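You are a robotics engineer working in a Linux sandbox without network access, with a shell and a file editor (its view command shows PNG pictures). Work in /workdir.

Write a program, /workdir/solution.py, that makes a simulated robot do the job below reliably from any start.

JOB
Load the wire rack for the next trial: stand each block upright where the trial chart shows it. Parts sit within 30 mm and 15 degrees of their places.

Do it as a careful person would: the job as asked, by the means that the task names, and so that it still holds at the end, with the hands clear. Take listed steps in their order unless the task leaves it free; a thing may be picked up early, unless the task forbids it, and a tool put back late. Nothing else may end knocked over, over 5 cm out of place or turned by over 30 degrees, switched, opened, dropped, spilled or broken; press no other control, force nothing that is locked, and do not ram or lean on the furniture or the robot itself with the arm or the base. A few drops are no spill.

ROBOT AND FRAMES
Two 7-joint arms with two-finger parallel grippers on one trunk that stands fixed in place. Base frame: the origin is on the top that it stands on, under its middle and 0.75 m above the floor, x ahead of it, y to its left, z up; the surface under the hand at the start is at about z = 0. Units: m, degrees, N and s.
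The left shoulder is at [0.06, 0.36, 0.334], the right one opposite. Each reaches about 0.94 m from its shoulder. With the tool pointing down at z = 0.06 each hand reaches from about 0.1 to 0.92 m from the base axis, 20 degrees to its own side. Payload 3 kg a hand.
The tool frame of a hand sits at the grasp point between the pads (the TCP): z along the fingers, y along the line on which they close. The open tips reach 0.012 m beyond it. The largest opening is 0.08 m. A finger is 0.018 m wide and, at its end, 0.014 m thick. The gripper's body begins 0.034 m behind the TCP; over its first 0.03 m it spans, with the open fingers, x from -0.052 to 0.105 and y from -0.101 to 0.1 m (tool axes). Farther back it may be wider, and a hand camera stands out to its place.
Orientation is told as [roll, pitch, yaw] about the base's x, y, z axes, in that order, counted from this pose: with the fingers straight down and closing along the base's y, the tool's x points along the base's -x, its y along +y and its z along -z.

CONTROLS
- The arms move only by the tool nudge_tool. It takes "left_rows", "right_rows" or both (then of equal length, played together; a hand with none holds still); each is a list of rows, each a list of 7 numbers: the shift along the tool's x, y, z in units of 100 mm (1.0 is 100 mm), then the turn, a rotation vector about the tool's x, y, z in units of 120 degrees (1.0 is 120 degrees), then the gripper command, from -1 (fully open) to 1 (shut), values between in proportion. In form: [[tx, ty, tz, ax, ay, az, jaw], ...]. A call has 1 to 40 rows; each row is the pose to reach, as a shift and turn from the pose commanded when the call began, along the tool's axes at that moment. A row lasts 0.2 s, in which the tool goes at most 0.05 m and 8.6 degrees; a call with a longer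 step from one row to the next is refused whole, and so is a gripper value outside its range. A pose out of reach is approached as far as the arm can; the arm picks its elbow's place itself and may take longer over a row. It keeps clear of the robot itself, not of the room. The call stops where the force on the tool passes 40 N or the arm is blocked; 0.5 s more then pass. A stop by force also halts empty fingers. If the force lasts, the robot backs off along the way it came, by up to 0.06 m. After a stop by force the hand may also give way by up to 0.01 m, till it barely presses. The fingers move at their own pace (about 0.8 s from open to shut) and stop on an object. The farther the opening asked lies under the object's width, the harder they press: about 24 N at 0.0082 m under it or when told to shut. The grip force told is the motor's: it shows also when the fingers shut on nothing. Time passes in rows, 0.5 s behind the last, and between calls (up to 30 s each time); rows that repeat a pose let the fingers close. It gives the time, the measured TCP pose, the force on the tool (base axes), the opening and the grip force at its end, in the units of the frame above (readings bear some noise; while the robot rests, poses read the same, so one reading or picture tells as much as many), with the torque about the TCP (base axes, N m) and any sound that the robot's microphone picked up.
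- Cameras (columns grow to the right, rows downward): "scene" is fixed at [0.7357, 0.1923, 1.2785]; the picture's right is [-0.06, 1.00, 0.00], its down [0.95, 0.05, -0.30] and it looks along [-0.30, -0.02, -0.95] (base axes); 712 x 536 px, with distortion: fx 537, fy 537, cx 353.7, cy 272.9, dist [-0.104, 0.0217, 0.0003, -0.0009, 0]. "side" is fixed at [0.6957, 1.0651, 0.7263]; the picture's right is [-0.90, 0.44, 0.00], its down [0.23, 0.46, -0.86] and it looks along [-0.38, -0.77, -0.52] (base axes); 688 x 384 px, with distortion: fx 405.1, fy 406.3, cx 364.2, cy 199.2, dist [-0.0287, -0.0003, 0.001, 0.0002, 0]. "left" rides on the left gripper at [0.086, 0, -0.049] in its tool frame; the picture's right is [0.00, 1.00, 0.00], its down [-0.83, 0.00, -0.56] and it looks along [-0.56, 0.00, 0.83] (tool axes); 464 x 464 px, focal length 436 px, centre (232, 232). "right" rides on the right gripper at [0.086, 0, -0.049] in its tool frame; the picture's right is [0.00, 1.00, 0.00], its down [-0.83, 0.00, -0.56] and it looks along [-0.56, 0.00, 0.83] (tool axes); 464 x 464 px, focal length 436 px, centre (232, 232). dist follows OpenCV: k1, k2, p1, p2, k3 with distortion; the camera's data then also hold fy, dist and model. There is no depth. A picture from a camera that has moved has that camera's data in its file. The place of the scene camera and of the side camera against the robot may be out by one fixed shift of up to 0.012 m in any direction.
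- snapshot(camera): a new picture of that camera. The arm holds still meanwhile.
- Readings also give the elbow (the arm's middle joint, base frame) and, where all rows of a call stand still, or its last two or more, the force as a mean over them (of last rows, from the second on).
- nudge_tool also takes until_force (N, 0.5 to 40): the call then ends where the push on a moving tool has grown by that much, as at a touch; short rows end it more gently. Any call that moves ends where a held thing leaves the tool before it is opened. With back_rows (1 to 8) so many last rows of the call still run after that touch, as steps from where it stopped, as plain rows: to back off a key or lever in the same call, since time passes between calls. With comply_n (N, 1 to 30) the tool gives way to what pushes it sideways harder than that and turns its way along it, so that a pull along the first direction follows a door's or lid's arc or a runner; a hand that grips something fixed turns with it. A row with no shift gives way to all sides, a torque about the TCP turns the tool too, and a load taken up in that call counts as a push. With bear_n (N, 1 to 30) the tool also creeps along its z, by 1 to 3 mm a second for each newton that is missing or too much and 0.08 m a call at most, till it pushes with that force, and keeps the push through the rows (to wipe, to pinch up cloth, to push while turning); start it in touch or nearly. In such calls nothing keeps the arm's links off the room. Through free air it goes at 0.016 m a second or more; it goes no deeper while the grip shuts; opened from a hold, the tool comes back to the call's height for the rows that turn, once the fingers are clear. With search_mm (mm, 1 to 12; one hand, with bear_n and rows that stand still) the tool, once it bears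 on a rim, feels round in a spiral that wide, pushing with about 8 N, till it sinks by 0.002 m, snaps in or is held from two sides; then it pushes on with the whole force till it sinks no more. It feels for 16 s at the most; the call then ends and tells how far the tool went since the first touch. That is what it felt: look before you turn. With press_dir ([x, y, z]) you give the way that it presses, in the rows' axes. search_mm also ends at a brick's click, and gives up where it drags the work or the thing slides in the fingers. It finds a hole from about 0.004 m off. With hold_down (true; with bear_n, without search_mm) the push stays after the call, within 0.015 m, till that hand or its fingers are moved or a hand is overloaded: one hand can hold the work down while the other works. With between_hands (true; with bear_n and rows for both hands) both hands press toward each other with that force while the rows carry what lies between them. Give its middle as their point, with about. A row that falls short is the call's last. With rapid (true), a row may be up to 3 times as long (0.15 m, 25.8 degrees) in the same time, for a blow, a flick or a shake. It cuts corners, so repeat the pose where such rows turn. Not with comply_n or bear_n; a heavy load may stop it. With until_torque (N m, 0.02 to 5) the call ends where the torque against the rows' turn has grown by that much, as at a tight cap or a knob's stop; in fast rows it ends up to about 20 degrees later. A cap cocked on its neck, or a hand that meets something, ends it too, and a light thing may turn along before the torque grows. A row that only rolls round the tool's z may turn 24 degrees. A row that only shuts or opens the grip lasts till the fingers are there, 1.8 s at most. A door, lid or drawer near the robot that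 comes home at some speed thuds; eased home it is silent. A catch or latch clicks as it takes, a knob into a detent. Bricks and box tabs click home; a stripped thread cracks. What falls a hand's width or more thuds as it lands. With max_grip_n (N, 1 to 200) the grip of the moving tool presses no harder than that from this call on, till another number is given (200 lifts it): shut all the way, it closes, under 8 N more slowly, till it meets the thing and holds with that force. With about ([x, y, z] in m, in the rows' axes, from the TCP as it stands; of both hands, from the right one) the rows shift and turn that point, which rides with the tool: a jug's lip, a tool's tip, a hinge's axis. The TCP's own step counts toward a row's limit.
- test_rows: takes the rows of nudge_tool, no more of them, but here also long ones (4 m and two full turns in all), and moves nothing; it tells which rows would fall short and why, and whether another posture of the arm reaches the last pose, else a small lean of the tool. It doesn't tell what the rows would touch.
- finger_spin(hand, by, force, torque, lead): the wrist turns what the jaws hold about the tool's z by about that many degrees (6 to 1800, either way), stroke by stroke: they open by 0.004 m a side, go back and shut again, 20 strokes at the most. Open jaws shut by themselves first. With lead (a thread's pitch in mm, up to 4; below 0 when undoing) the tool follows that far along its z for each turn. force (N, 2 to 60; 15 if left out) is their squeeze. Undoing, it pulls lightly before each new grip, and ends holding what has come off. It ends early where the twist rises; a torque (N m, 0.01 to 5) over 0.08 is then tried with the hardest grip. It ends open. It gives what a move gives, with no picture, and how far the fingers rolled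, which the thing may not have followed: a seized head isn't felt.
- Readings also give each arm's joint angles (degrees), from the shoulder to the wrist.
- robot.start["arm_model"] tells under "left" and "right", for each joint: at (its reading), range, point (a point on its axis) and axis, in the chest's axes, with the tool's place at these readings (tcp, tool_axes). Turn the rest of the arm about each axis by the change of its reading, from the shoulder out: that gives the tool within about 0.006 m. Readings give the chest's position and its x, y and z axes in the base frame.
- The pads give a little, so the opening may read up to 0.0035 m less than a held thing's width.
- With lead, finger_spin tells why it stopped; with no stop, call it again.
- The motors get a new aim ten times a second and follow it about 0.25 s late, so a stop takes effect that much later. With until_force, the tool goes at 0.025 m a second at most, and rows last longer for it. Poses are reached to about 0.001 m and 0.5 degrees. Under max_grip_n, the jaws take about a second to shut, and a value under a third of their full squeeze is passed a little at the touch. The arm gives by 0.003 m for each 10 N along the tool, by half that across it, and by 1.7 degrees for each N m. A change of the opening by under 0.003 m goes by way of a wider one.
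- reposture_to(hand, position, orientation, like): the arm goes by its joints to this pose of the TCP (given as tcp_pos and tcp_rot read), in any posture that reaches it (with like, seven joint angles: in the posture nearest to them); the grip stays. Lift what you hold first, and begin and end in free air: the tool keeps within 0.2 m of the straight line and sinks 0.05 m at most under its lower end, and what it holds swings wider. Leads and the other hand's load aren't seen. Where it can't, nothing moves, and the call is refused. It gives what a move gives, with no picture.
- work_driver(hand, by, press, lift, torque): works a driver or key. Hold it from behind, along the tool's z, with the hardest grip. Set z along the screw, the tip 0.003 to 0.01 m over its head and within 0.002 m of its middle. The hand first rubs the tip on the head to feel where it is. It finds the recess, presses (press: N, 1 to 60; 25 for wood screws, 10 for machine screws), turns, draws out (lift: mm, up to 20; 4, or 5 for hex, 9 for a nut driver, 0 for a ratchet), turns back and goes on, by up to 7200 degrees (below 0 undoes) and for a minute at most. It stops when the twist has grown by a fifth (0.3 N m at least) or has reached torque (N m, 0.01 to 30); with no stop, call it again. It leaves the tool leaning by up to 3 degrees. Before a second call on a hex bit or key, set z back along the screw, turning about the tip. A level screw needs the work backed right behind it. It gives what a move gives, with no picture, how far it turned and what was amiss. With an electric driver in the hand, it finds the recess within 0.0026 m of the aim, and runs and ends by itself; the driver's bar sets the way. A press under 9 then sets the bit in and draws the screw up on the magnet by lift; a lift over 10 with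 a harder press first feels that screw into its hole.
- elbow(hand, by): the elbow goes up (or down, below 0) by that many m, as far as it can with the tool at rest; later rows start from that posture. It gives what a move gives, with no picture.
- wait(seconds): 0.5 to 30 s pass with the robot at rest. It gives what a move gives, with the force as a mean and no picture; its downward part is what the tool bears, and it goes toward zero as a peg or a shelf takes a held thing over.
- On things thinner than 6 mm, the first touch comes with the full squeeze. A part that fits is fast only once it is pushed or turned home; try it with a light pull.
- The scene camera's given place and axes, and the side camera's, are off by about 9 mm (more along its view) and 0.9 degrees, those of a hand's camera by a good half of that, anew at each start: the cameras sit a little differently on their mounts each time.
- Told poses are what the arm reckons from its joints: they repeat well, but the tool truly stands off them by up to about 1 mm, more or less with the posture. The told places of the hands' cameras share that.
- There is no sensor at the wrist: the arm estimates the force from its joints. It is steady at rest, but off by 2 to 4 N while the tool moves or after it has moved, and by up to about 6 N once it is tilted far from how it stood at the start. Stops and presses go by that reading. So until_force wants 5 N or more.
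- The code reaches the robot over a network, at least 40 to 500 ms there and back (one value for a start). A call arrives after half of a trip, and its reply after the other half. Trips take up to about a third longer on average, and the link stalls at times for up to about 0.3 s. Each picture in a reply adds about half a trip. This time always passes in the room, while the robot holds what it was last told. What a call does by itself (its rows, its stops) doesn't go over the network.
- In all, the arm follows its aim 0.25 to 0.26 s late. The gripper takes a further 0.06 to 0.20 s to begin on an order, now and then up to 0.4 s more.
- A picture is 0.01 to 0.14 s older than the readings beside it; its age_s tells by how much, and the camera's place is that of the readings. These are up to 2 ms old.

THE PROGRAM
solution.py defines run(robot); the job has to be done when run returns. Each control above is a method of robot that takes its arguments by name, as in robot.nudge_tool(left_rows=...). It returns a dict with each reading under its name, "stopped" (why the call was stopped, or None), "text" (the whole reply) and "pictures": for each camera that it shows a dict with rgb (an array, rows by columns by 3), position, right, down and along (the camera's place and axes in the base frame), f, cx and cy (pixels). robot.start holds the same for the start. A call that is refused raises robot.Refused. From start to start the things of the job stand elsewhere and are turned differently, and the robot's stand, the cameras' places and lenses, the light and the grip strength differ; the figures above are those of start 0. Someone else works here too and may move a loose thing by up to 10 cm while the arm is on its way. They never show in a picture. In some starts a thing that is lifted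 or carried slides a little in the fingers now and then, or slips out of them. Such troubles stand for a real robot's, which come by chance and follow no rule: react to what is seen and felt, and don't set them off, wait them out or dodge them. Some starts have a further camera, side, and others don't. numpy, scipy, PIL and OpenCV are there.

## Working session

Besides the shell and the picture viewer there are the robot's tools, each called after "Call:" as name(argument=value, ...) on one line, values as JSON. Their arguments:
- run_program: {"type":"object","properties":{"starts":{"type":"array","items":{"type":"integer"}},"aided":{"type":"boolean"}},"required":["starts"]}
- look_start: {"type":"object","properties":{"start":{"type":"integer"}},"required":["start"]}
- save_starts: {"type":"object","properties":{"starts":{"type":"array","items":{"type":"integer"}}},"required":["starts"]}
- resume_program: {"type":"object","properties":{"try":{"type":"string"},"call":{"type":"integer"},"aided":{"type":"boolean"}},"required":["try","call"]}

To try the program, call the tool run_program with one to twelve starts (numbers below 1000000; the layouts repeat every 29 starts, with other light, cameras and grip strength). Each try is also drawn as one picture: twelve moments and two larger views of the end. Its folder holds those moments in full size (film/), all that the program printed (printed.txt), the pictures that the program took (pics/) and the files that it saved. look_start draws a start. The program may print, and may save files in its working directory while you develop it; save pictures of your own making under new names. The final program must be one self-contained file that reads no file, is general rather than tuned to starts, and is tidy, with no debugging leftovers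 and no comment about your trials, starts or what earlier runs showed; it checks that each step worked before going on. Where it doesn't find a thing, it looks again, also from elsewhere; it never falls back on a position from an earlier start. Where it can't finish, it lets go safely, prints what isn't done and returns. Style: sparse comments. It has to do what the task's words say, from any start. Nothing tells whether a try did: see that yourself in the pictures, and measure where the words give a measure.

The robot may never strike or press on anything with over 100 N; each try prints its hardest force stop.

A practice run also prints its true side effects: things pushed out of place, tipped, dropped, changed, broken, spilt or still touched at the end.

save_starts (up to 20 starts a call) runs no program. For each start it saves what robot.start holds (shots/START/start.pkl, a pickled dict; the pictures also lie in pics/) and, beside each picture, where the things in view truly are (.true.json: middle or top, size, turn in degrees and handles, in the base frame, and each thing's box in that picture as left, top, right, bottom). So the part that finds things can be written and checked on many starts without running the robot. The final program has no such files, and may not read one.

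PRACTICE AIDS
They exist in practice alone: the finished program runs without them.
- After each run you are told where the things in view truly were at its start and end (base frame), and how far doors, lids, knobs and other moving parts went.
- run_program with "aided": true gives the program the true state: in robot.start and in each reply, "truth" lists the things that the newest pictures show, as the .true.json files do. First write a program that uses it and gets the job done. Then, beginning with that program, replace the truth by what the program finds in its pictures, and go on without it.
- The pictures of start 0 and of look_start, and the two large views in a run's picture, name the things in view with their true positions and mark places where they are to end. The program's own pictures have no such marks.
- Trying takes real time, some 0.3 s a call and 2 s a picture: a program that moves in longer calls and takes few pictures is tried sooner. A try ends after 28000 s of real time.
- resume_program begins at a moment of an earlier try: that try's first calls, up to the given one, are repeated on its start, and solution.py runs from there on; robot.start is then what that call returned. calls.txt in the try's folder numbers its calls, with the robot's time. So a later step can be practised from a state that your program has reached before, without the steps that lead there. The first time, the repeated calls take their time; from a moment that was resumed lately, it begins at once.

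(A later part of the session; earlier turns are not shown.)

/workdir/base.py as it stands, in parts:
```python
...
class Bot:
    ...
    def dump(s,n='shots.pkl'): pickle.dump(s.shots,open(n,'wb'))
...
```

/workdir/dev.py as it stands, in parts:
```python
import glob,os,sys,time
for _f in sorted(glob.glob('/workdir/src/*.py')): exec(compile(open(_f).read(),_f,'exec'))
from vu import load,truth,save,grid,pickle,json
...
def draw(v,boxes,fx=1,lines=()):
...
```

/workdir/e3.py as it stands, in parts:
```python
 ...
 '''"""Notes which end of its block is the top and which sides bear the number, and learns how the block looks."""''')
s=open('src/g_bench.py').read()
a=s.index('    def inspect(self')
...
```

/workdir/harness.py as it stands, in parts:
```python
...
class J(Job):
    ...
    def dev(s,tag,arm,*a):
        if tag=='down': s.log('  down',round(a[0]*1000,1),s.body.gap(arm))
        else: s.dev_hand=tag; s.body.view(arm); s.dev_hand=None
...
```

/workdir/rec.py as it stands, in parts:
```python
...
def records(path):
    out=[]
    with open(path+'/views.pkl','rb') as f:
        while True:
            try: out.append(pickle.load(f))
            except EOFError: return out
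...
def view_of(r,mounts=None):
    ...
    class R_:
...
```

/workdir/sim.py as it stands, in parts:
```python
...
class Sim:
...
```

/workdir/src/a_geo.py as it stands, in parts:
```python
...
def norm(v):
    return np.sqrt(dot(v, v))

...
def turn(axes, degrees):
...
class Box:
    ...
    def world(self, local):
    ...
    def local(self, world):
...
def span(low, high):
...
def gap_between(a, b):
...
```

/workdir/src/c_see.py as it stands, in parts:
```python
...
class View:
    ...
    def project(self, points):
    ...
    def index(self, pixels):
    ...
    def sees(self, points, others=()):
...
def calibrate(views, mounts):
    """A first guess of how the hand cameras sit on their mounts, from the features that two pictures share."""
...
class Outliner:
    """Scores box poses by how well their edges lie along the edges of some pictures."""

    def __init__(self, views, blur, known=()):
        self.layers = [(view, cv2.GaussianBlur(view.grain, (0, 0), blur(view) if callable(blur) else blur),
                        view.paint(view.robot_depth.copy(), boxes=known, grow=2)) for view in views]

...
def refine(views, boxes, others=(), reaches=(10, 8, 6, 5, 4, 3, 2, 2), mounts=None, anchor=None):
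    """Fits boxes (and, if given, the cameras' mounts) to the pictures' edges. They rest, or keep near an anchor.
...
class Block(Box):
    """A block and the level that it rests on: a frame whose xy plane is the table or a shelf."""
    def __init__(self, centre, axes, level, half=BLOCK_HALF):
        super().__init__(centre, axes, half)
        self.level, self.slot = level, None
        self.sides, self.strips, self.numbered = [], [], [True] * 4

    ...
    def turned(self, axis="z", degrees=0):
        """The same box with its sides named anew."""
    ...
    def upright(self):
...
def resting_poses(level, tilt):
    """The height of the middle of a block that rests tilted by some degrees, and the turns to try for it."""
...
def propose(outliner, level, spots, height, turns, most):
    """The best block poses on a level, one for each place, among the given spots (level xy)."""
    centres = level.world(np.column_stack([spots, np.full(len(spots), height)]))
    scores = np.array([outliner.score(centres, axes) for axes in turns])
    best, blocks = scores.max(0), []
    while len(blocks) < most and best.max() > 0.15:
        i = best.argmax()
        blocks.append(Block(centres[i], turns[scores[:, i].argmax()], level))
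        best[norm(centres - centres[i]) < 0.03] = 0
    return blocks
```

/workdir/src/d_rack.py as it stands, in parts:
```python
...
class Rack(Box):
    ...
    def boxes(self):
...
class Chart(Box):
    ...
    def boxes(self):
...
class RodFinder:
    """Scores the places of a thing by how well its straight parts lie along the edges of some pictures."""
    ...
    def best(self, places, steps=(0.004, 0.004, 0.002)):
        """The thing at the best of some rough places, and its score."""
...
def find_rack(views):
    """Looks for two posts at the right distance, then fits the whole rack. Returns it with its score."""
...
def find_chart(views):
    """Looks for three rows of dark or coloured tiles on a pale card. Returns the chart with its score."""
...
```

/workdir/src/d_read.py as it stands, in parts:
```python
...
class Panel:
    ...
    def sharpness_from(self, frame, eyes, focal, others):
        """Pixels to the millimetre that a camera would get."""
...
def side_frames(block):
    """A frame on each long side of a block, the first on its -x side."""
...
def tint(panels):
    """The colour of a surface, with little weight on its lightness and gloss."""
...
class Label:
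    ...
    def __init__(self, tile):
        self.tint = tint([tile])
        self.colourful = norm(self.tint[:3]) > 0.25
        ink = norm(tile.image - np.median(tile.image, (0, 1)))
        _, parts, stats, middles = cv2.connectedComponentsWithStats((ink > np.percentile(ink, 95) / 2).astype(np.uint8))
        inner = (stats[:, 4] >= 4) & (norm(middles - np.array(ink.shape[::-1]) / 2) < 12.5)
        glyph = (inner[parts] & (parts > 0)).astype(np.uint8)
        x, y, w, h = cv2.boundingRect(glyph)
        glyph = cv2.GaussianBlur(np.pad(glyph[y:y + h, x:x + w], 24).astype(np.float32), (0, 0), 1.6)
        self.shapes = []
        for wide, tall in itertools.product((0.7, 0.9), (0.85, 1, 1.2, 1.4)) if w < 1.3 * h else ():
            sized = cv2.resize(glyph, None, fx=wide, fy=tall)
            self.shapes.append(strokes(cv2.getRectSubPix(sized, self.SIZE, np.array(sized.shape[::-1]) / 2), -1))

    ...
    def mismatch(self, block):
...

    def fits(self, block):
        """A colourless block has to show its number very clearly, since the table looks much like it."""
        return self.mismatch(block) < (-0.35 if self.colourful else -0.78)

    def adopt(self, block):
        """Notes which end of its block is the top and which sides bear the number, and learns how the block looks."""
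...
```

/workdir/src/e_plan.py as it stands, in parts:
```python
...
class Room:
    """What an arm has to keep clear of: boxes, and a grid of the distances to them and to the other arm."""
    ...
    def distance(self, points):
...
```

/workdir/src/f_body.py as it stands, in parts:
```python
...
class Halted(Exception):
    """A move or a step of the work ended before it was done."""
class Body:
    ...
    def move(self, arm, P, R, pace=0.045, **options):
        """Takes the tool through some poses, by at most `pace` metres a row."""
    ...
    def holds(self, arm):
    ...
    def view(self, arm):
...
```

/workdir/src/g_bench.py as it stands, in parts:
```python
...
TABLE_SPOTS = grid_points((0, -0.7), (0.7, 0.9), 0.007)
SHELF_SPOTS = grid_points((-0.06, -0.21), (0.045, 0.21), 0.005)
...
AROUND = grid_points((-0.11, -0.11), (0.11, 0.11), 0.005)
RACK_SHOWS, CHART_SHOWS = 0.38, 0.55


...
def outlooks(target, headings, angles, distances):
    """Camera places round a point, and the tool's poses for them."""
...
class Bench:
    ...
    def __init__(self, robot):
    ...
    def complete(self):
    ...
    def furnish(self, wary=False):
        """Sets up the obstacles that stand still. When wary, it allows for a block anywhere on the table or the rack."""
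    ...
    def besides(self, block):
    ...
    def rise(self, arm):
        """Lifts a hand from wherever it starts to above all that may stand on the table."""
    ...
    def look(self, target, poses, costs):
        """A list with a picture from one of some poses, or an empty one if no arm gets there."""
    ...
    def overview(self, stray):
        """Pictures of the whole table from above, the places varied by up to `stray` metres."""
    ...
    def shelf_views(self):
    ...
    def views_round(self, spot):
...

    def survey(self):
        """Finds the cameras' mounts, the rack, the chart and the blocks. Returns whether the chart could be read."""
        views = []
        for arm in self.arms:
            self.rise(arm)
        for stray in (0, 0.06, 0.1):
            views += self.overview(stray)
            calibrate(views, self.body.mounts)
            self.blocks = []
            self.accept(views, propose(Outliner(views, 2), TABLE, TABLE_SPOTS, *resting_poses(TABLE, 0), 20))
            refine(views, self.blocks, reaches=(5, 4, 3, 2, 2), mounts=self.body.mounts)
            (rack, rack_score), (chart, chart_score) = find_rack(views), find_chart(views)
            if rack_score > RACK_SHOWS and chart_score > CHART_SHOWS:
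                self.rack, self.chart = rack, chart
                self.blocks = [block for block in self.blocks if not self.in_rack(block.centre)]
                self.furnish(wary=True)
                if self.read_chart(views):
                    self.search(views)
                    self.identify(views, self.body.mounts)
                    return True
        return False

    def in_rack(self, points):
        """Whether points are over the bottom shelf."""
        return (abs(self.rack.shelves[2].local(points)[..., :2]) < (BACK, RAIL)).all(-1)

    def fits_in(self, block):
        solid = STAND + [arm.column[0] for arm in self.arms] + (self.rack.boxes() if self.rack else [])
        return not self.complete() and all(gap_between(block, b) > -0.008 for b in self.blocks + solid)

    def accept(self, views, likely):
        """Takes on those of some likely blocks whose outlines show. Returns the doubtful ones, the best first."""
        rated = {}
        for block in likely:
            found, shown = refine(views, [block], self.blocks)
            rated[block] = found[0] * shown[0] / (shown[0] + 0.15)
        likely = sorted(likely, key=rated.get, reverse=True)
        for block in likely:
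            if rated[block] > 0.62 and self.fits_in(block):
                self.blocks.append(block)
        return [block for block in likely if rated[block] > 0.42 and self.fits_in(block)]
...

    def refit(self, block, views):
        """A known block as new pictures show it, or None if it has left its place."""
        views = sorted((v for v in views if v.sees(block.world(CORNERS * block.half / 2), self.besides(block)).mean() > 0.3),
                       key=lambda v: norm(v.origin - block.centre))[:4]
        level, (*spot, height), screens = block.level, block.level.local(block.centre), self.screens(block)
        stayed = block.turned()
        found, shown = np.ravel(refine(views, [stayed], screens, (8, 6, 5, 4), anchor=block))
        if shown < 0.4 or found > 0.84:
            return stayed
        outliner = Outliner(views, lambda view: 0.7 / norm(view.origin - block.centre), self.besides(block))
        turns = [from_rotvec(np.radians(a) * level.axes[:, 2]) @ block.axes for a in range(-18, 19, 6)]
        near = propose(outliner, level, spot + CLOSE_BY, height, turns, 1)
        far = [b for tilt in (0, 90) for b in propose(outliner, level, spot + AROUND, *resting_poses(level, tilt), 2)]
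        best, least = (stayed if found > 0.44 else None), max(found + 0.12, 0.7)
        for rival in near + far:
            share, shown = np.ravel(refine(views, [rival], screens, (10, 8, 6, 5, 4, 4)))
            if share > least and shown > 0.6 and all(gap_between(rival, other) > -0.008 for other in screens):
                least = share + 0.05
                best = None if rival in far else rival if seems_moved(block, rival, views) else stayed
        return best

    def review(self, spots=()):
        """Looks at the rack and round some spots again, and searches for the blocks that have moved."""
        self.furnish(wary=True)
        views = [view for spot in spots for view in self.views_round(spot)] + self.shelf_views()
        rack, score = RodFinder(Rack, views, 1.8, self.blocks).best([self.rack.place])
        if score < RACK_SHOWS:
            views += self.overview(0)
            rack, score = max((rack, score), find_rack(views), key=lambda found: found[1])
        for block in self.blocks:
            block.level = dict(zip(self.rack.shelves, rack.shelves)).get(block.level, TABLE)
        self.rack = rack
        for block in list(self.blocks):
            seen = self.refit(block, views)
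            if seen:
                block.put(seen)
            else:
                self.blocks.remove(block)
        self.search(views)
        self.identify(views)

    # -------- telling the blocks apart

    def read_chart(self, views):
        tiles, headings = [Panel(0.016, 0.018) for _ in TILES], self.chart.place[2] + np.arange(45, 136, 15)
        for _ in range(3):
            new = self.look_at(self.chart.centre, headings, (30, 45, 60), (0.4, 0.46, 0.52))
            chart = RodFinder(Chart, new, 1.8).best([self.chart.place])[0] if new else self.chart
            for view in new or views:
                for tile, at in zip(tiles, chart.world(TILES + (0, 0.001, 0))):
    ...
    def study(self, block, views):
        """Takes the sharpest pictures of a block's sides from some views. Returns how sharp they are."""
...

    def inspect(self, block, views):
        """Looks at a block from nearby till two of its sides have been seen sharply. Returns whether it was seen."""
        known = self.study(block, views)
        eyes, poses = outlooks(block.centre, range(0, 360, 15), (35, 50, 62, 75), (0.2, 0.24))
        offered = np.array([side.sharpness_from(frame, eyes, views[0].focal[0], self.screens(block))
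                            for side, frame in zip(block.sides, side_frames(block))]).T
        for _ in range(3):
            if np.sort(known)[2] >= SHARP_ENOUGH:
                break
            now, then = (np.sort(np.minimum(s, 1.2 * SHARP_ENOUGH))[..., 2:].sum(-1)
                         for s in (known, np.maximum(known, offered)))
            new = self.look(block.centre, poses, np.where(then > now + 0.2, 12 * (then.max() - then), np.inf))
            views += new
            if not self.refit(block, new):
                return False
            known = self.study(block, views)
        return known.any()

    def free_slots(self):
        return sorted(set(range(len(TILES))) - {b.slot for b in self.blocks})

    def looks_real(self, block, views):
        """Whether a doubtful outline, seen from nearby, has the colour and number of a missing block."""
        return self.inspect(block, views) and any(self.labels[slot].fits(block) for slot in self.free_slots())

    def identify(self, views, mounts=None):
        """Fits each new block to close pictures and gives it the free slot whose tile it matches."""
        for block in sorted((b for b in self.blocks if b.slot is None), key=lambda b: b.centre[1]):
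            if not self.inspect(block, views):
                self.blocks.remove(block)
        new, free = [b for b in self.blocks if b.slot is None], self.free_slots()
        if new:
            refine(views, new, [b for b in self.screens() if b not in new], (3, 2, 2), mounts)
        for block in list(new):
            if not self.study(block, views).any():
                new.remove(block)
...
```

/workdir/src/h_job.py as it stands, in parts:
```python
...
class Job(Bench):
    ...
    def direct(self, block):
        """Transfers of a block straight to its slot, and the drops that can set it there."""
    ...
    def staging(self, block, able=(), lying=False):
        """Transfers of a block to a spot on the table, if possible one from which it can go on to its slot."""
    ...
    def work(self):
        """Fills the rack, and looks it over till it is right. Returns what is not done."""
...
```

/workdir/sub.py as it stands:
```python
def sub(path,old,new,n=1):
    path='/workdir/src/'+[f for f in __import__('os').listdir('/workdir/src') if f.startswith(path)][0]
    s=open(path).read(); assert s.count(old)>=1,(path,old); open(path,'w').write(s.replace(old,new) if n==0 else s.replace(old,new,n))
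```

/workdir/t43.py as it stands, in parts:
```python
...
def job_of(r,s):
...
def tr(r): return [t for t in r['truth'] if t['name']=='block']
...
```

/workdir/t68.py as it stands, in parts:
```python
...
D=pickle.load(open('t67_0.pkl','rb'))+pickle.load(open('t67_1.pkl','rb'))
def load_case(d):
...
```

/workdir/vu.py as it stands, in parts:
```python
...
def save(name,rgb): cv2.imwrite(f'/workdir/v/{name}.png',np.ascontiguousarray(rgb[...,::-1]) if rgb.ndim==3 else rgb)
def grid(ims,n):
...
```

```bash
cd /workdir; rm -rf src_bak2; cp -r src src_bak2; python - <<'E'
import re
p='src/g_bench.py'; s=open(p).read()
a=s.index('    def survey(self):'); b=s.index('    def refit(self, block, views):')
s=s[:a]+'''    def survey(self):
        """Finds the cameras' mounts, the rack, the chart and the blocks. Returns whether the chart could be read."""
        views, mounts = [], self.body.mounts
        for arm in self.arms:
            self.rise(arm)
        for stray in (0, 0.06, 0.1):
            views += self.overview(stray)
            calibrate(views, mounts)
            self.blocks = []
            for block in self.likely(views, propose(Outliner(views, 2), TABLE, TABLE_SPOTS, *resting_poses(TABLE, 0), 20), 0.6):
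                self.admit(block)
            refine(views, self.blocks, reaches=(5, 4, 3, 2, 2), mounts=mounts)
            (rack, rack_score), (chart, chart_score) = find_rack(views), find_chart(views)
            if rack_score > RACK_SHOWS and chart_score > CHART_SHOWS:
                self.rack, self.chart = rack, chart
                self.blocks = [block for block in self.blocks if not self.in_rack(block.centre)]
                self.furnish(wary=True)
                if self.read_chart(views):
                    for block in sorted(self.blocks, key=lambda b: b.centre[1]):
                        self.vet(block, views)
                    refine(views, self.blocks, rack.boxes() + chart.boxes()[1:], (3, 2, 2), mounts)
                    self.search(views + self.shelf_views())
                    return True
        return False

    def in_rack(self, points):
        """Whether points are over the bottom shelf."""
        return (abs(self.rack.shelves[2].local(points)[..., :2]) < (BACK, RAIL)).all(-1)

    def admit(self, block):
        """Takes on a new block if one is missing and there is room for it."""
        solid = self.blocks + [arm.column[0] for arm in self.arms] + (self.rack.boxes() if self.rack else [])
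        if not self.complete() and all(gap_between(block, box) > -0.008 for box in solid):
            self.blocks.append(block)
        return block in self.blocks

    def likely(self, views, proposals, least):
        """Fits proposed blocks to the pictures. Returns those whose outlines show, the best first."""
        rated = {}
        for block in proposals:
            found, shown = np.ravel(refine(views, [block], self.blocks))
            rated[block] = found * shown / (shown + 0.15)
        return sorted((block for block in rated if rated[block] > least), key=rated.get, reverse=True)

    def proposals(self, views, tilts):
        outliner = Outliner(views, lambda view: 1.3 / max(view.origin[2], 0.25), self.blocks)
        table = TABLE_SPOTS[~self.in_rack(np.pad(TABLE_SPOTS, ((0, 0), (0, 1))))]
        for level, tilt in itertools.product([TABLE] + self.rack.shelves, tilts):
            spots = table if level is TABLE else SHELF_SPOTS
            if tilt % 90 and level is TABLE:
                spots = spots[Room(self.blocks, base=self.solid).distance(np.c_[spots, np.full(len(spots), 0.08)]) < 0.055]
            most = 2 if tilt % 90 else 8 if level is TABLE else 3
            yield from propose(outliner, level, spots, *resting_poses(level, tilt), most)

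    def search(self, views):
        """Looks for missing blocks, standing, lying or leaning, in pictures of the whole table, and gives them their slots."""
        for stray, tilts in ((0, (0, 90)), (0.04, (0, 90)), (0, LEANING), (0.1, (0, 90)), (0, LEANING)):
            if stray and not self.complete():
                views = self.overview(stray) + self.shelf_views()
                self.update(views)
            if not self.complete():
                chances = len(TILES) - len(self.blocks) + 2
                for block in self.likely(views, list(self.proposals(views, tilts)), 0.45):
                    if chances and self.admit(block):
                        chances -= 1
                        self.vet(block, views)
        for block, slot in self.pairs().items():
            block.slot = slot
            self.labels[slot].adopt(block)
        self.furnish()

    def nearest_views(self, block, views, count):
        inner, others = block.world(CORNERS * block.half / 2), self.besides(block)
        return sorted((v for v in views if v.sees(inner, others).mean() > 0.3), key=lambda v: norm(v.origin - block.centre))[:count]

'''+s[b:]
s=s.replace('''        views = sorted((v for v in views if v.sees(block.world(CORNERS * block.half / 2), self.besides(block)).mean() > 0.3),
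                       key=lambda v: norm(v.origin - block.centre))[:4]
''','''        views = self.nearest_views(block, views, 4)
''')
a=s.index('    def review(self, spots=()):'); b=s.index('    # -------- telling the blocks apart')
s=s[:a]+'''    def update(self, views):
        """Fits the rack and the known blocks to new pictures, and forgets the blocks that have left their places."""
        rack, score = RodFinder(Rack, views, 1.8, self.blocks).best([self.rack.place])
        if score < RACK_SHOWS:
            views += self.overview(0)
            rack, score = max((rack, score), find_rack(views), key=lambda found: found[1])
        for block in self.blocks:
            block.level = dict(zip(self.rack.shelves, rack.shelves)).get(block.level, TABLE)
        self.rack = rack
        self.furnish(wary=True)
        for block in list(self.blocks):
            seen = self.refit(block, views)
            if seen:
                block.put(seen)
            else:
                self.blocks.remove(block)

    def review(self, spots=()):
        """Looks at the rack and round some spots again, and at the whole table if a block is missing."""
        self.furnish(wary=True)
        views = [view for spot in spots for view in self.views_round(spot)] + self.shelf_views()
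        self.update(views)
        if not self.complete():
            views += self.overview(0)
            self.update(views)
        self.search(views)

'''+s[b:]
a=s.index('    def inspect(self, block, views):')
s=s[:a]+'''    def inspect(self, block, views):
        """Adds pictures from near a block till two of its sides have been seen sharply."""
        known = self.study(block, views)
        eyes, poses = outlooks(block.centre, range(0, 360, 15), (35, 50, 62, 75), (0.2, 0.24))
        offered = np.array([side.sharpness_from(frame, eyes, views[0].focal[0], self.screens(block))
                            for side, frame in zip(block.sides, side_frames(block))]).T
        for _ in range(3):
            if np.sort(known)[2] >= SHARP_ENOUGH:
                break
            now, then = (np.sort(np.minimum(s, 1.2 * SHARP_ENOUGH))[..., 2:].sum(-1)
                         for s in (known, np.maximum(known, offered)))
            views += self.look(block.centre, poses, np.where(then > now + 0.2, 12 * (then.max() - then), np.inf))
            known = self.study(block, views)

    def vet(self, block, views):
        """Looks at a new block from nearby, and keeps it only if it has the outline and the look of a missing one."""
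        self.inspect(block, views)
        screens = self.screens(block)
        refine(views, [block], screens, (4, 3, 2, 2))
        all_round = refine(views, [block.turned()], self.besides(block), (2,))[0][0]
        close_up = refine(self.nearest_views(block, views, 2), [block.turned()], screens, (5, 4, 4), anchor=block)[0][0]
        block.outline = min(all_round, close_up)
        if block.outline > FAINT_OUTLINE and self.study(block, views).any():
            block.mismatch = np.array([label.mismatch(block) for label in self.labels])
        pairs = self.pairs()
        self.blocks = [b for b in self.blocks if b in pairs or b.slot is not None or b.outline is None]

    def pairs(self):
        """The free slots of the new blocks that match their tiles well or have a clear outline."""
        new = [b for b in self.blocks if b.slot is None and b.mismatch is not None]
        free = sorted(set(range(len(TILES))) - {b.slot for b in self.blocks})
        costs = np.reshape([block.mismatch[free] for block in new], (len(new), len(free)))
        return {new[i]: free[j] for i, j in zip(*linear_sum_assignment(costs))
                if costs[i, j] < (-0.15 if new[i].outline > CLEAR_OUTLINE else self.labels[free[j]].close_match)}
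'''
s=s.replace('RACK_SHOWS, CHART_SHOWS = 0.38, 0.55\n','LEANING = (20, 40, 55, 70)\nRACK_SHOWS, CHART_SHOWS, FAINT_OUTLINE, CLEAR_OUTLINE = 0.38, 0.55, 0.55, 0.75\n')
open(p,'w').write(s)
from sub import sub
sub('d_read','''        self.colourful = norm(self.tint[:3]) > 0.25
''','''        self.close_match = -0.35 if norm(self.tint[:3]) > 0.25 else -0.76  # much on the table looks white or black
''')
sub('d_read','''    def fits(self, block):
        """A colourless block has to show its number very clearly, since the table looks much like it."""
        return self.mismatch(block) < (-0.35 if self.colourful else -0.78)

''','')
sub('c_','self.level, self.slot = level, None','self.level, self.slot, self.outline, self.mismatch = level, None, None, None')
sub('c_','''    def __init__(self, views, blur, known=()):
        self.layers = [(view''','''    def __init__(self, views, blur, known=()):
        self.known = known
        self.layers = [(view''')
sub('c_','''    scores = np.array([outliner.score(centres, axes) for axes in turns])
''','''    for box in outliner.known:
        centres = centres[box.distance(centres) > 0.02]
    scores = np.array([outliner.score(centres, axes) for axes in turns])
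''')
sub('c_','while len(blocks) < most and best.max() > 0.15:','while len(blocks) < most and best.max(initial=0) > 0.15:')
E
cat > t71.py <<'E'
from t68 import *
# proposals with the two whites (and the blue plain) missing
for d in D[int(sys.argv[1])::2]:
    j,V,A=load_case(d); j.furnish(); T=list(j.blocks); t0=time.time()
    miss=[T[k] for k in (8,10)]; j.blocks=[b for b in T if b not in miss]
    L=j.likely(V,list(j.proposals(V,(0,90))),0.45); out=[]
    for b in L:
        e=[norm(b.centre-m.centre) for m in miss]; keep=list(j.blocks); ok=j.admit(b); j.blocks=keep
        if ok: out.append(f"{'T' if min(e)<0.008 else 'n' if min(e)<0.05 else 'x'}{'' if b.upright() else 'L'}")
    print(d[0][5:],' '.join(out),f'{time.time()-t0:.0f}s',flush=True)
E
export OMP_NUM_THREADS=1; (python t71.py 0 > o0.txt 2>&1 & python t71.py 1 > o1.txt 2>&1; wait); cat o0.txt o1.txt
```

```text
009_start30 T T xL xL 17s
009_start37 T T xL xL 18s
013_start44 T T xL 18s
014_start62 T T xL xL xL 18s
014_start67 T T xL 18s
009_start31 T T 17s
009_start39 T T xL xL 19s
013_start59 T T xL 18s
014_start64 T T xL 18s
014_start68 T T xL xL 18s
009_start33 T T xL xL xL 18s
009_start43 T T xL xL xL xL xL 18s
013_start61 T T xL 19s
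014_start65 T T xL 17s
014_start70 T T xL xL xL 18s
009_start36 T T xL xL 18s
013_start13 T T xL x xL 18s
014_start44 T T xL xL 18s
014_start66 T T xL 18s
```

```bash
cd /workdir; cat t65.py; export OMP_NUM_THREADS=1; python t65.py 2>&1 | tail -40
```

```text
from t43 import *
for s in (44,62,64,65,66,67,68,70):
    A=records(f'runs/014_start{s}'); out=[]; first=None
    for r in A:
        if r['hand'] not in('shut','carried'): continue
        h=r['camera']; p=np.array(r['state'][h+'_tcp_pos']); R=turn('xyz',r['state'][h+'_tcp_rot'])@TOOL_DOWN
        T=tr(r)
        if not T: continue
        t=min(T,key=lambda t:norm(t['centre']-p)); c=(t['centre']-p)@R*1000
        if r['hand']=='shut': first=(r['n'],c,r['state'][h+'_finger_gap'])
        elif first and norm(c-first[1])>2.5: out.append(f"{r['n']}:{(c-first[1]).round(0)} tilt {t.get('tilt')} gap {first[2]}>{r['state'][h+'_finger_gap']}")
    print(s,*out,sep='\n   ')
print(t)
44
   289:[21. -1. 17.] tilt 38 gap 0.0505>0.0498
   907:[-748.  231. -362.] tilt 0 gap 0.0512>0.0512
   927:[ -93. -415.  250.] tilt 4 gap 0.051>0.051
62
   209:[-469.  386.   27.] tilt 0 gap 0.0513>0.0512
   530:[-166.  165.  -75.] tilt 4 gap 0.0513>0.0513
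64
   175:[26. -1. 11.] tilt 25 gap 0.0556>0.0549
   180:[25. -1. 13.] tilt 0 gap 0.0556>0.0549
   186:[25. -0. 12.] tilt 21 gap 0.0556>0.0547
   191:[26.  0. 10.] tilt 88 gap 0.0556>0.0547
65
   867:[-1.  0. 21.] tilt 4 gap 0.0546>0.0542
   872:[ 1.  0. 27.] tilt 1 gap 0.0546>0.0542
   878:[-0. -0. 27.] tilt 1 gap 0.0546>0.0542
   883:[-0.  0. 27.] tilt 0 gap 0.0546>0.0542
   890:[-0.  1. 27.] tilt 0 gap 0.0546>0.0542
66
67
68
   221:[ 499. -307.  197.] tilt 0 gap 0.0515>0.0515
   265:[-18.  41.   5.] tilt 0 gap 0.0513>0.0513
   1787:[-8.  0. -2.] tilt 15 gap 0.0547>0.0547
70
   147:[-3.  0.  0.] tilt 4 gap 0.0547>0.0547
   314:[-3. -1.  0.] tilt 44 gap 0.0586>0.0586
{'name': 'block', 'centre': [0.355, 0.214, 0.224], 'size': [0.056, 0.053, 0.099], 'yaw': -90.0, 'tilt': 9, 'foot_top_z': [0.171, 0.277]}
```

```bash
cd /workdir; python - <<'E'
from sub import sub
sub('g_','''            self.labels[slot].adopt(block)
        self.furnish()''','''            self.labels[slot].adopt(block)
        self.blocks = [block for block in self.blocks if block.slot is not None]
        self.furnish()''')
sub('f_','''        self.jaw = dict.fromkeys(SIDES, -1.0)
''','''        self.jaw, self.firm_gap = dict.fromkeys(SIDES, -1.0), dict.fromkeys(SIDES, OPEN)
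''')
sub('f_','''[[0, 0, 0, 0, 0, 0, jaw]] * 2})
''','''[[0, 0, 0, 0, 0, 0, jaw]] * 2})
            self.firm_gap[arm.name] = self.gap(arm)
''')
sub('f_','''    def swivel(self, arm, q):''','''    def check_hold(self, arm):
        """Halts if a load is lost or has slid toward its end, which lets the pads close a little more."""
        if not self.holds(arm):
            raise Halted("it has left the hand")
        if self.gap(arm) < self.firm_gap[arm.name] - 0.00025:
            self.firm_gap[arm.name] = self.gap(arm)
            raise Halted("it has slid in the fingers")

    def swivel(self, arm, q):''')
sub('f_','''            if mover.load and not self.holds(arm):
                raise Halted("it has left the hand")
''','''            if mover.load:
                self.check_hold(arm)
''')
sub('h_','''            body.move(arm, P[:9:-1], R[:9:-1], 0.02)
''','''            body.move(arm, P[:9:-1], R[:9:-1], 0.02)
            body.check_hold(arm)
''')
sub('h_','miss @ up > 0.02 or','miss @ up > 0.04 or')
sub('h_','''            unmoved = block in self.blocks and norm(block.centre - known) < 0.004
''','''            unmoved = any(b.slot == block.slot and norm(b.centre - known) < 0.004 for b in self.blocks)
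''')
sub('h_','''# the opening beyond the block's width, the hand's shift and turn against its faces (the fingers set it straight), price
GRIPS = [(0.022, 0, 0, 0), (0.013, 0, 0, 0.5)]
TIGHT_GRIPS = [(extra, way * aside, way * twist, price) for extra, aside, twist, price in
               ((0.026, 0, 10, 1), (0.02, 0.005, 0, 1), (0.026, -0.004, 10, 2), (0.026, 0, 20, 3)) for way in (1, -1)]
''','''# the opening beyond the block's width, the hand's shift and turn against its faces, price
GRIPS = [(0.022, 0, 0, 0), (0.013, 0, 0, 0.5)]
SHIFTED_GRIPS = [(0.02, 0.005, 0, 1), (0.02, -0.005, 0, 1), (0.026, 0.008, 0, 1.5), (0.026, -0.008, 0, 1.5)]
SKEW_GRIPS = [(0.026, way * aside, way * twist, price) for aside, twist, price in ((0, 10, 2), (-0.004, 10, 2.5), (0, 20, 3))
              for way in (1, -1)]
''')
sub('h_','GRIPS + TIGHT_GRIPS * (block.level','GRIPS + SHIFTED_GRIPS * (block.level')
sub('h_','for grips in (GRIPS, TIGHT_GRIPS):','for grips in (GRIPS, SHIFTED_GRIPS + SKEW_GRIPS):')
sub('h_','MOST_MOVES, MOST_TRIES = 8, 20','MOST_MOVES, MOST_TRIES, MOST_MISHAPS = 8, 16, 30')
sub('h_','''        return self.moves[block.slot] < MOST_MOVES and self.tries[block.slot] < MOST_TRIES''','''        return (self.moves[block.slot] < MOST_MOVES and self.tries[block.slot] < MOST_TRIES
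                and self.mishaps.total() < MOST_MISHAPS)''')
sub('h_','''        if not self.complete():
            self.review()
        idle''','''        idle''')
E
python - <<'E'
from t43 import *
A=records('runs/014_start44')
ims=[]
for r in A[:14]:
    v=view_of(r); p,d=v.project(np.array([0.0,0,0.06]))
    if 40<p[0]<424 and 40<p[1]<424 and d>0:
        im=draw(v,STAND[:1],3); ims.append(cv2.getRectSubPix(im,(480,480),tuple(map(float,p*3))))
print(len(ims)); save('a',grid(ims[:6],3))
E
```

```text
2
```

View /workdir/v/a.png

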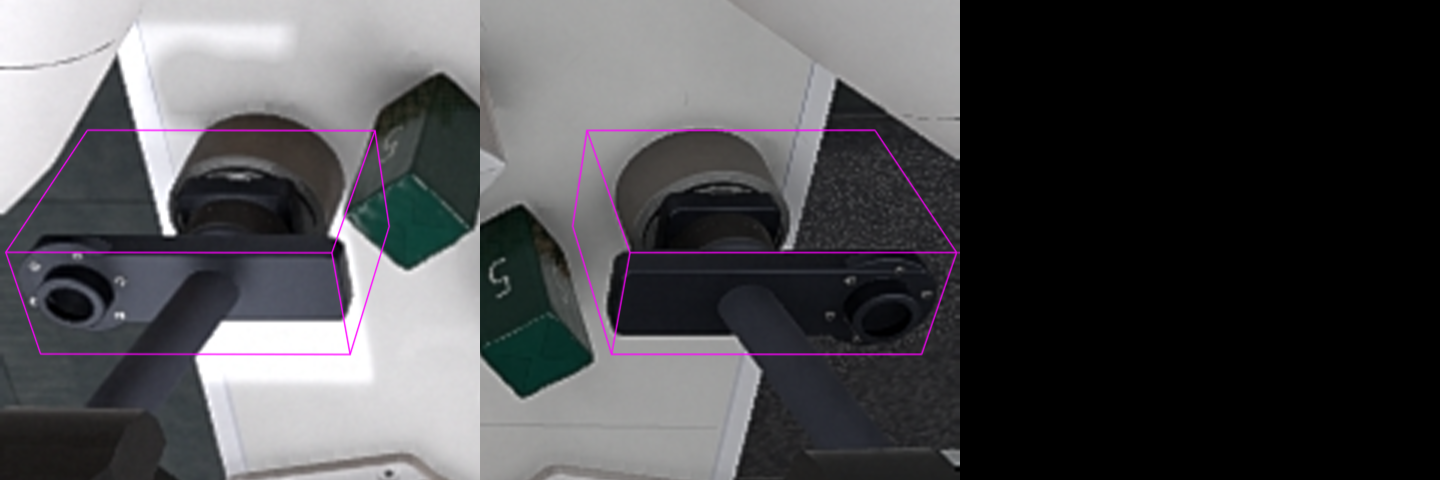

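```bash
cd /workdir; python - <<'E'
from t43 import *
A=records('runs/014_start44'); m=A[-1]['mounts']; print(m)
ims=[]
new=[span((-0.045,-0.045,0),(0.045,0.045,0.07)),span((-0.11,-0.026,0.085),(0.066,0.026,0.105))]
for r in A:
    v=view_of(r,m); p,d=v.project(np.array([0.04,0,0.08]))
    if 60<p[0]<404 and 60<p[1]<404 and 0<d<0.75 and v.sees(np.array([[0.07,0,0.12]]))[0]:
        fx=max(1,round(d*5)); im=draw(v,new,fx); ims.append((d,cv2.putText(cv2.getRectSubPix(im,(400,400),tuple(map(float,p*fx))),f"{r['n']} {v.origin.round(2)}",(3,15),0,0.5,(0,255,0),1)))
ims=[i for _,i in sorted(ims,key=lambda x:x[0])]
print(len(ims)); save('a',grid(ims[::max(1,len(ims)//8)][:8],4))
E
```

```text
{'left': array([-0.0034,  0.001 ,  0.0073, -0.0031,  0.002 , -0.0043]), 'right': array([ 0.0004, -0.0037, -0.0012,  0.0034,  0.0003,  0.0029])}
11
```

View /workdir/v/a.png

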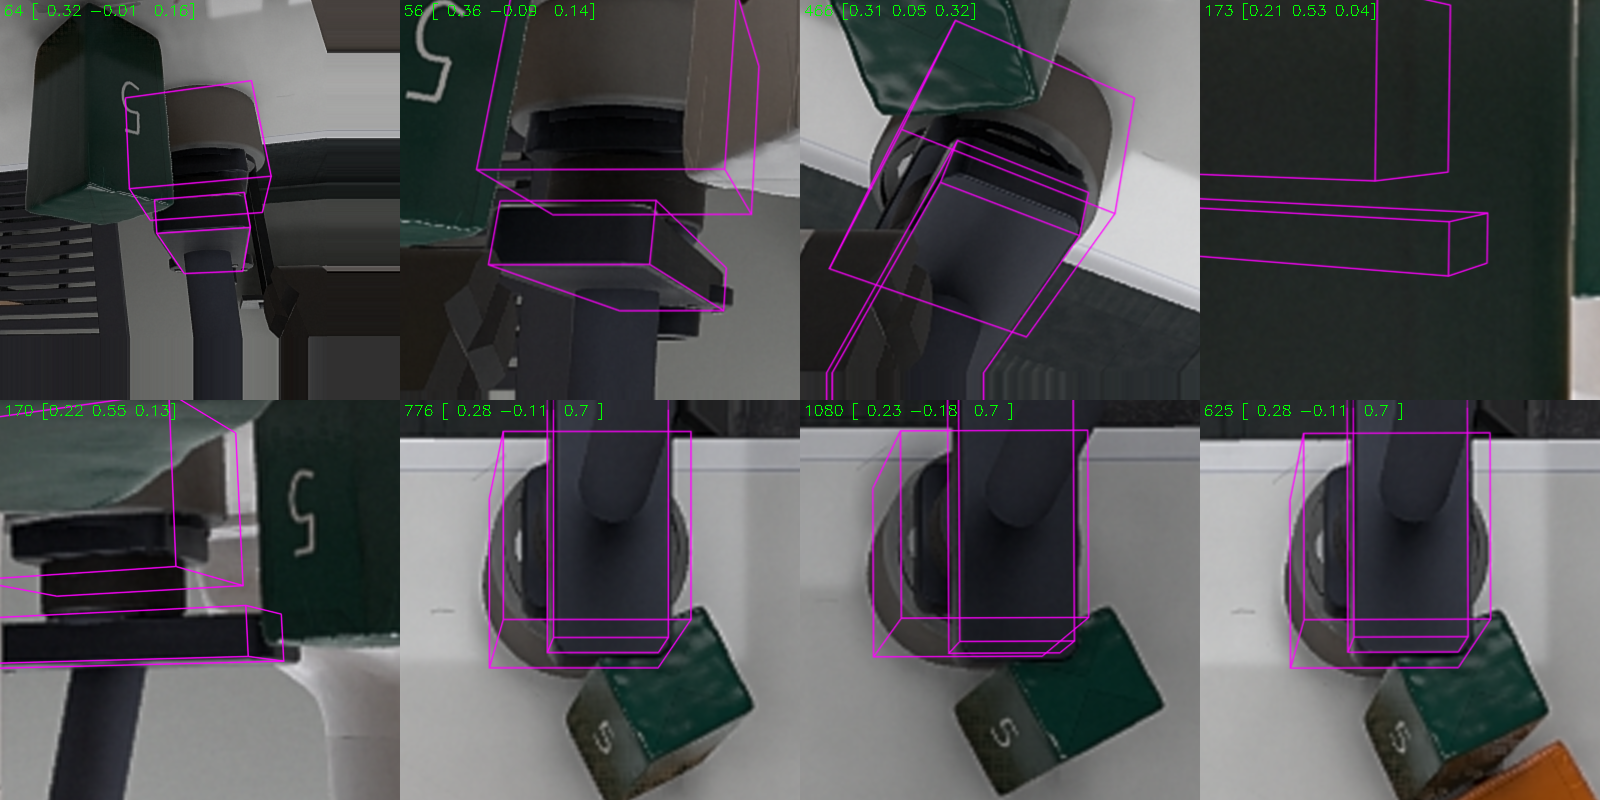

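```bash
cd /workdir; python - <<'E'
from sub import sub
sub('b_','STAND = [span((-0.11, -0.04, 0), (0.075, 0.04, 0.115)),','STAND = [span((-0.11, -0.027, 0), (0.07, 0.027, 0.106)), span((-0.035, -0.052, 0), (0.035, 0.052, 0.07)),')
E
cat > build.py <<'E'
import glob,re
s=''
for f in sorted(glob.glob('/workdir/src/*.py')): s+=open(f).read().rstrip('\n')+'\n\n\n'
s=re.sub(r"    def dev\(self, tag, arm, \*a\):\n        pass\n\n",'',s)
s=re.sub(r" *self\.dev\(.*\n",'',s)
assert 'dev(' not in s
open('/workdir/final.py','w').write(s.rstrip('\n')+'\n')
E
python build.py; python -m pyflakes final.py 2>&1 | head; awk 'length>125' final.py | wc -l
cat > t72.py <<'E'
from t43 import *
A=records('runs/014_start44'); r=[r for r in A if r['n']==776][0]; j=job_of(r,44)
for t in tr(r): print(t['centre'],t['yaw'],t.get('tilt'))
t=min(tr(r),key=lambda t:t['centre'][0]); j.blocks=[b for b in j.blocks if b.slot not in(0,None) and b.centre[0]>0.15]
b=Block(t['centre'],turn('z',t['yaw']),TABLE); b.slot=0; j.blocks.append(b); j.furnish()
print([gap_between(b,s) for s in STAND]); t0=time.time()
tr_,able=j.direct(b); print(len(tr_),len(able),time.time()-t0)
print([(c,p.arm.name) for c,p,d in j.staging(b,able)],time.time()-t0)
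E
export OMP_NUM_THREADS=1; python t72.py; (python sim.py 3 8 > o0.txt & python sim.py 15 11 > o1.txt; wait); cat o0.txt o1.txt
```

```text
python3.13: No module named pyflakes
4
[0.084, 0.029, 0.052] 27.0 0
[0.218, -0.055, 0.028] -1.0 90
[0.537, 0.153, 0.469] -90.0 4
[0.498, 0.52, 0.052] 90.0 0
[0.513, 0.338, 0.261] 91.0 4
[0.522, 0.249, 0.264] -179.0 4
[0.524, 0.155, 0.263] -89.0 4
[0.525, 0.058, 0.265] -5.0 4
[0.499, 0.338, 0.058] -89.0 4
[0.263, 0.598, 0.05] 117.0 0
[0.508, 0.153, 0.057] 1.0 4
[0.51, 0.06, 0.058] 86.0 4
[-0.013617927661883758, 0.01268508035394629, 0.01960879037506777]
1 2 0.5791110992431641
[(np.float64(3.558539807125965), 'left'), (np.float64(1.897242955378543), 'right')] 2.8089418411254883
3 0.0 12 12 cpu 71 t 612 7r57! 0l0 3l25 4r57 8r57 11r57 10r53 6r57 1l25* 1r0 5l57 9l57 2l25* 2l0 R []
8 0.1 12 12 cpu 68 t 676 7l57! 0l0 3l0 2l0 4r57 6l57 11r0* 5r57 11r57 10l57 9l0* 8r57 9r53 1l55* 1r25 R []
15 0.2 12 12 cpu 70 t 736 7r57! 2l0 4l57 5l57 11l57 1r0* 1l0 10r57 9l57 6l0* 6l57 8r57 0r25* 0l0 3l25* 3l0 R []
11 0.4 11 12 cpu 82 t 836 7l57! 0l0 1l25 2l0 4l57 5l57 6l57 8l57 9l57 3l57* 3l0 11l53 10r25* R 10r0* 10r0* 10r0* 10l0* 10l0* 10l0* 10l0* R R R R [10]
```

```bash
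cd /workdir; cat > t73.py <<'E'
from sim import *
import dev; dev.refine=lambda *a,**k:None
class D2(Dry):
    def direct(s,b):
        t,a=super().direct(b)
        if s.n==11 and b.slot==10: print('direct',b.centre.round(3),[(round(c,1),p.arm.name,len(p.goal.q),len(d.goal.q)) for c,p,d in t],[(d.goal.mover.arm.name,round(d.cost,1),len(d.goal.q)) for d in a],flush=True)
        return t,a
    def carry_out(s,p,d,*a):
        if s.n==11:
            print('carry',p.block.slot,p.arm.name,d.place.centre.round(3))
            if s.moves[10]==3: pickle.dump(([(b.centre,b.axes,b.half,b.slot,-1 if b.level is TABLE else s.rack.shelves.index(b.level)) for b in s.blocks],s.body.robot.q),open('st11.pkl','wb'))
        super().carry_out(p,d,*a)
old=dev.route
def route(m,q,g,*a):
    r=old(m,q,g,*a)
    if r is None: print('  route fails',m.arm.name,'load' if m.load else 'empty',len(g.q))
    return r
dev.route=route
for n in (15,11):
    r=Sim(n); j=D2(r); j.n=n; j.work()
E
export OMP_NUM_THREADS=1; python t73.py | tail -50
```

```text
carry 7 left [0.523 0.26  0.262]
  route fails left load 107
  route fails left load 107
The block for place 4 of the middle shelf: no way found
carry 0 left [0.534 0.551 0.468]
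carry 1 left [0.535 0.451 0.468]
carry 2 left [0.536 0.351 0.468]
carry 4 left [0.52  0.542 0.262]
carry 7 right [0.523 0.26  0.262]
carry 5 left [0.521 0.448 0.262]
carry 6 left [0.522 0.354 0.262]
carry 8 left [0.506 0.542 0.058]
carry 11 left [0.501 0.264 0.058]
carry 9 left [0.5   0.448 0.058]
direct [0.169 0.191 0.051] [] [('right', np.float64(3.7), 107), ('right', np.float64(4.0), 140), ('right', np.float64(4.7), 83)]
carry 3 left [0.334 0.748 0.051]
carry 3 left [0.537 0.251 0.468]
direct [0.169 0.191 0.051] [] [('right', np.float64(3.9), 91), ('right', np.float64(4.0), 135), ('right', np.float64(4.6), 149)]
  route fails right load 145
  route fails left empty 8
direct [0.169 0.191 0.051] [] [('right', np.float64(3.7), 98), ('right', np.float64(3.9), 138), ('right', np.float64(4.6), 139)]
carry 10 right [0.286 0.124 0.051]
direct [0.286 0.124 0.051] [(np.float64(7.3), 'right', 549, 173)] [('right', np.float64(4.0), 173)]
carry 10 right [0.501 0.354 0.058]
```

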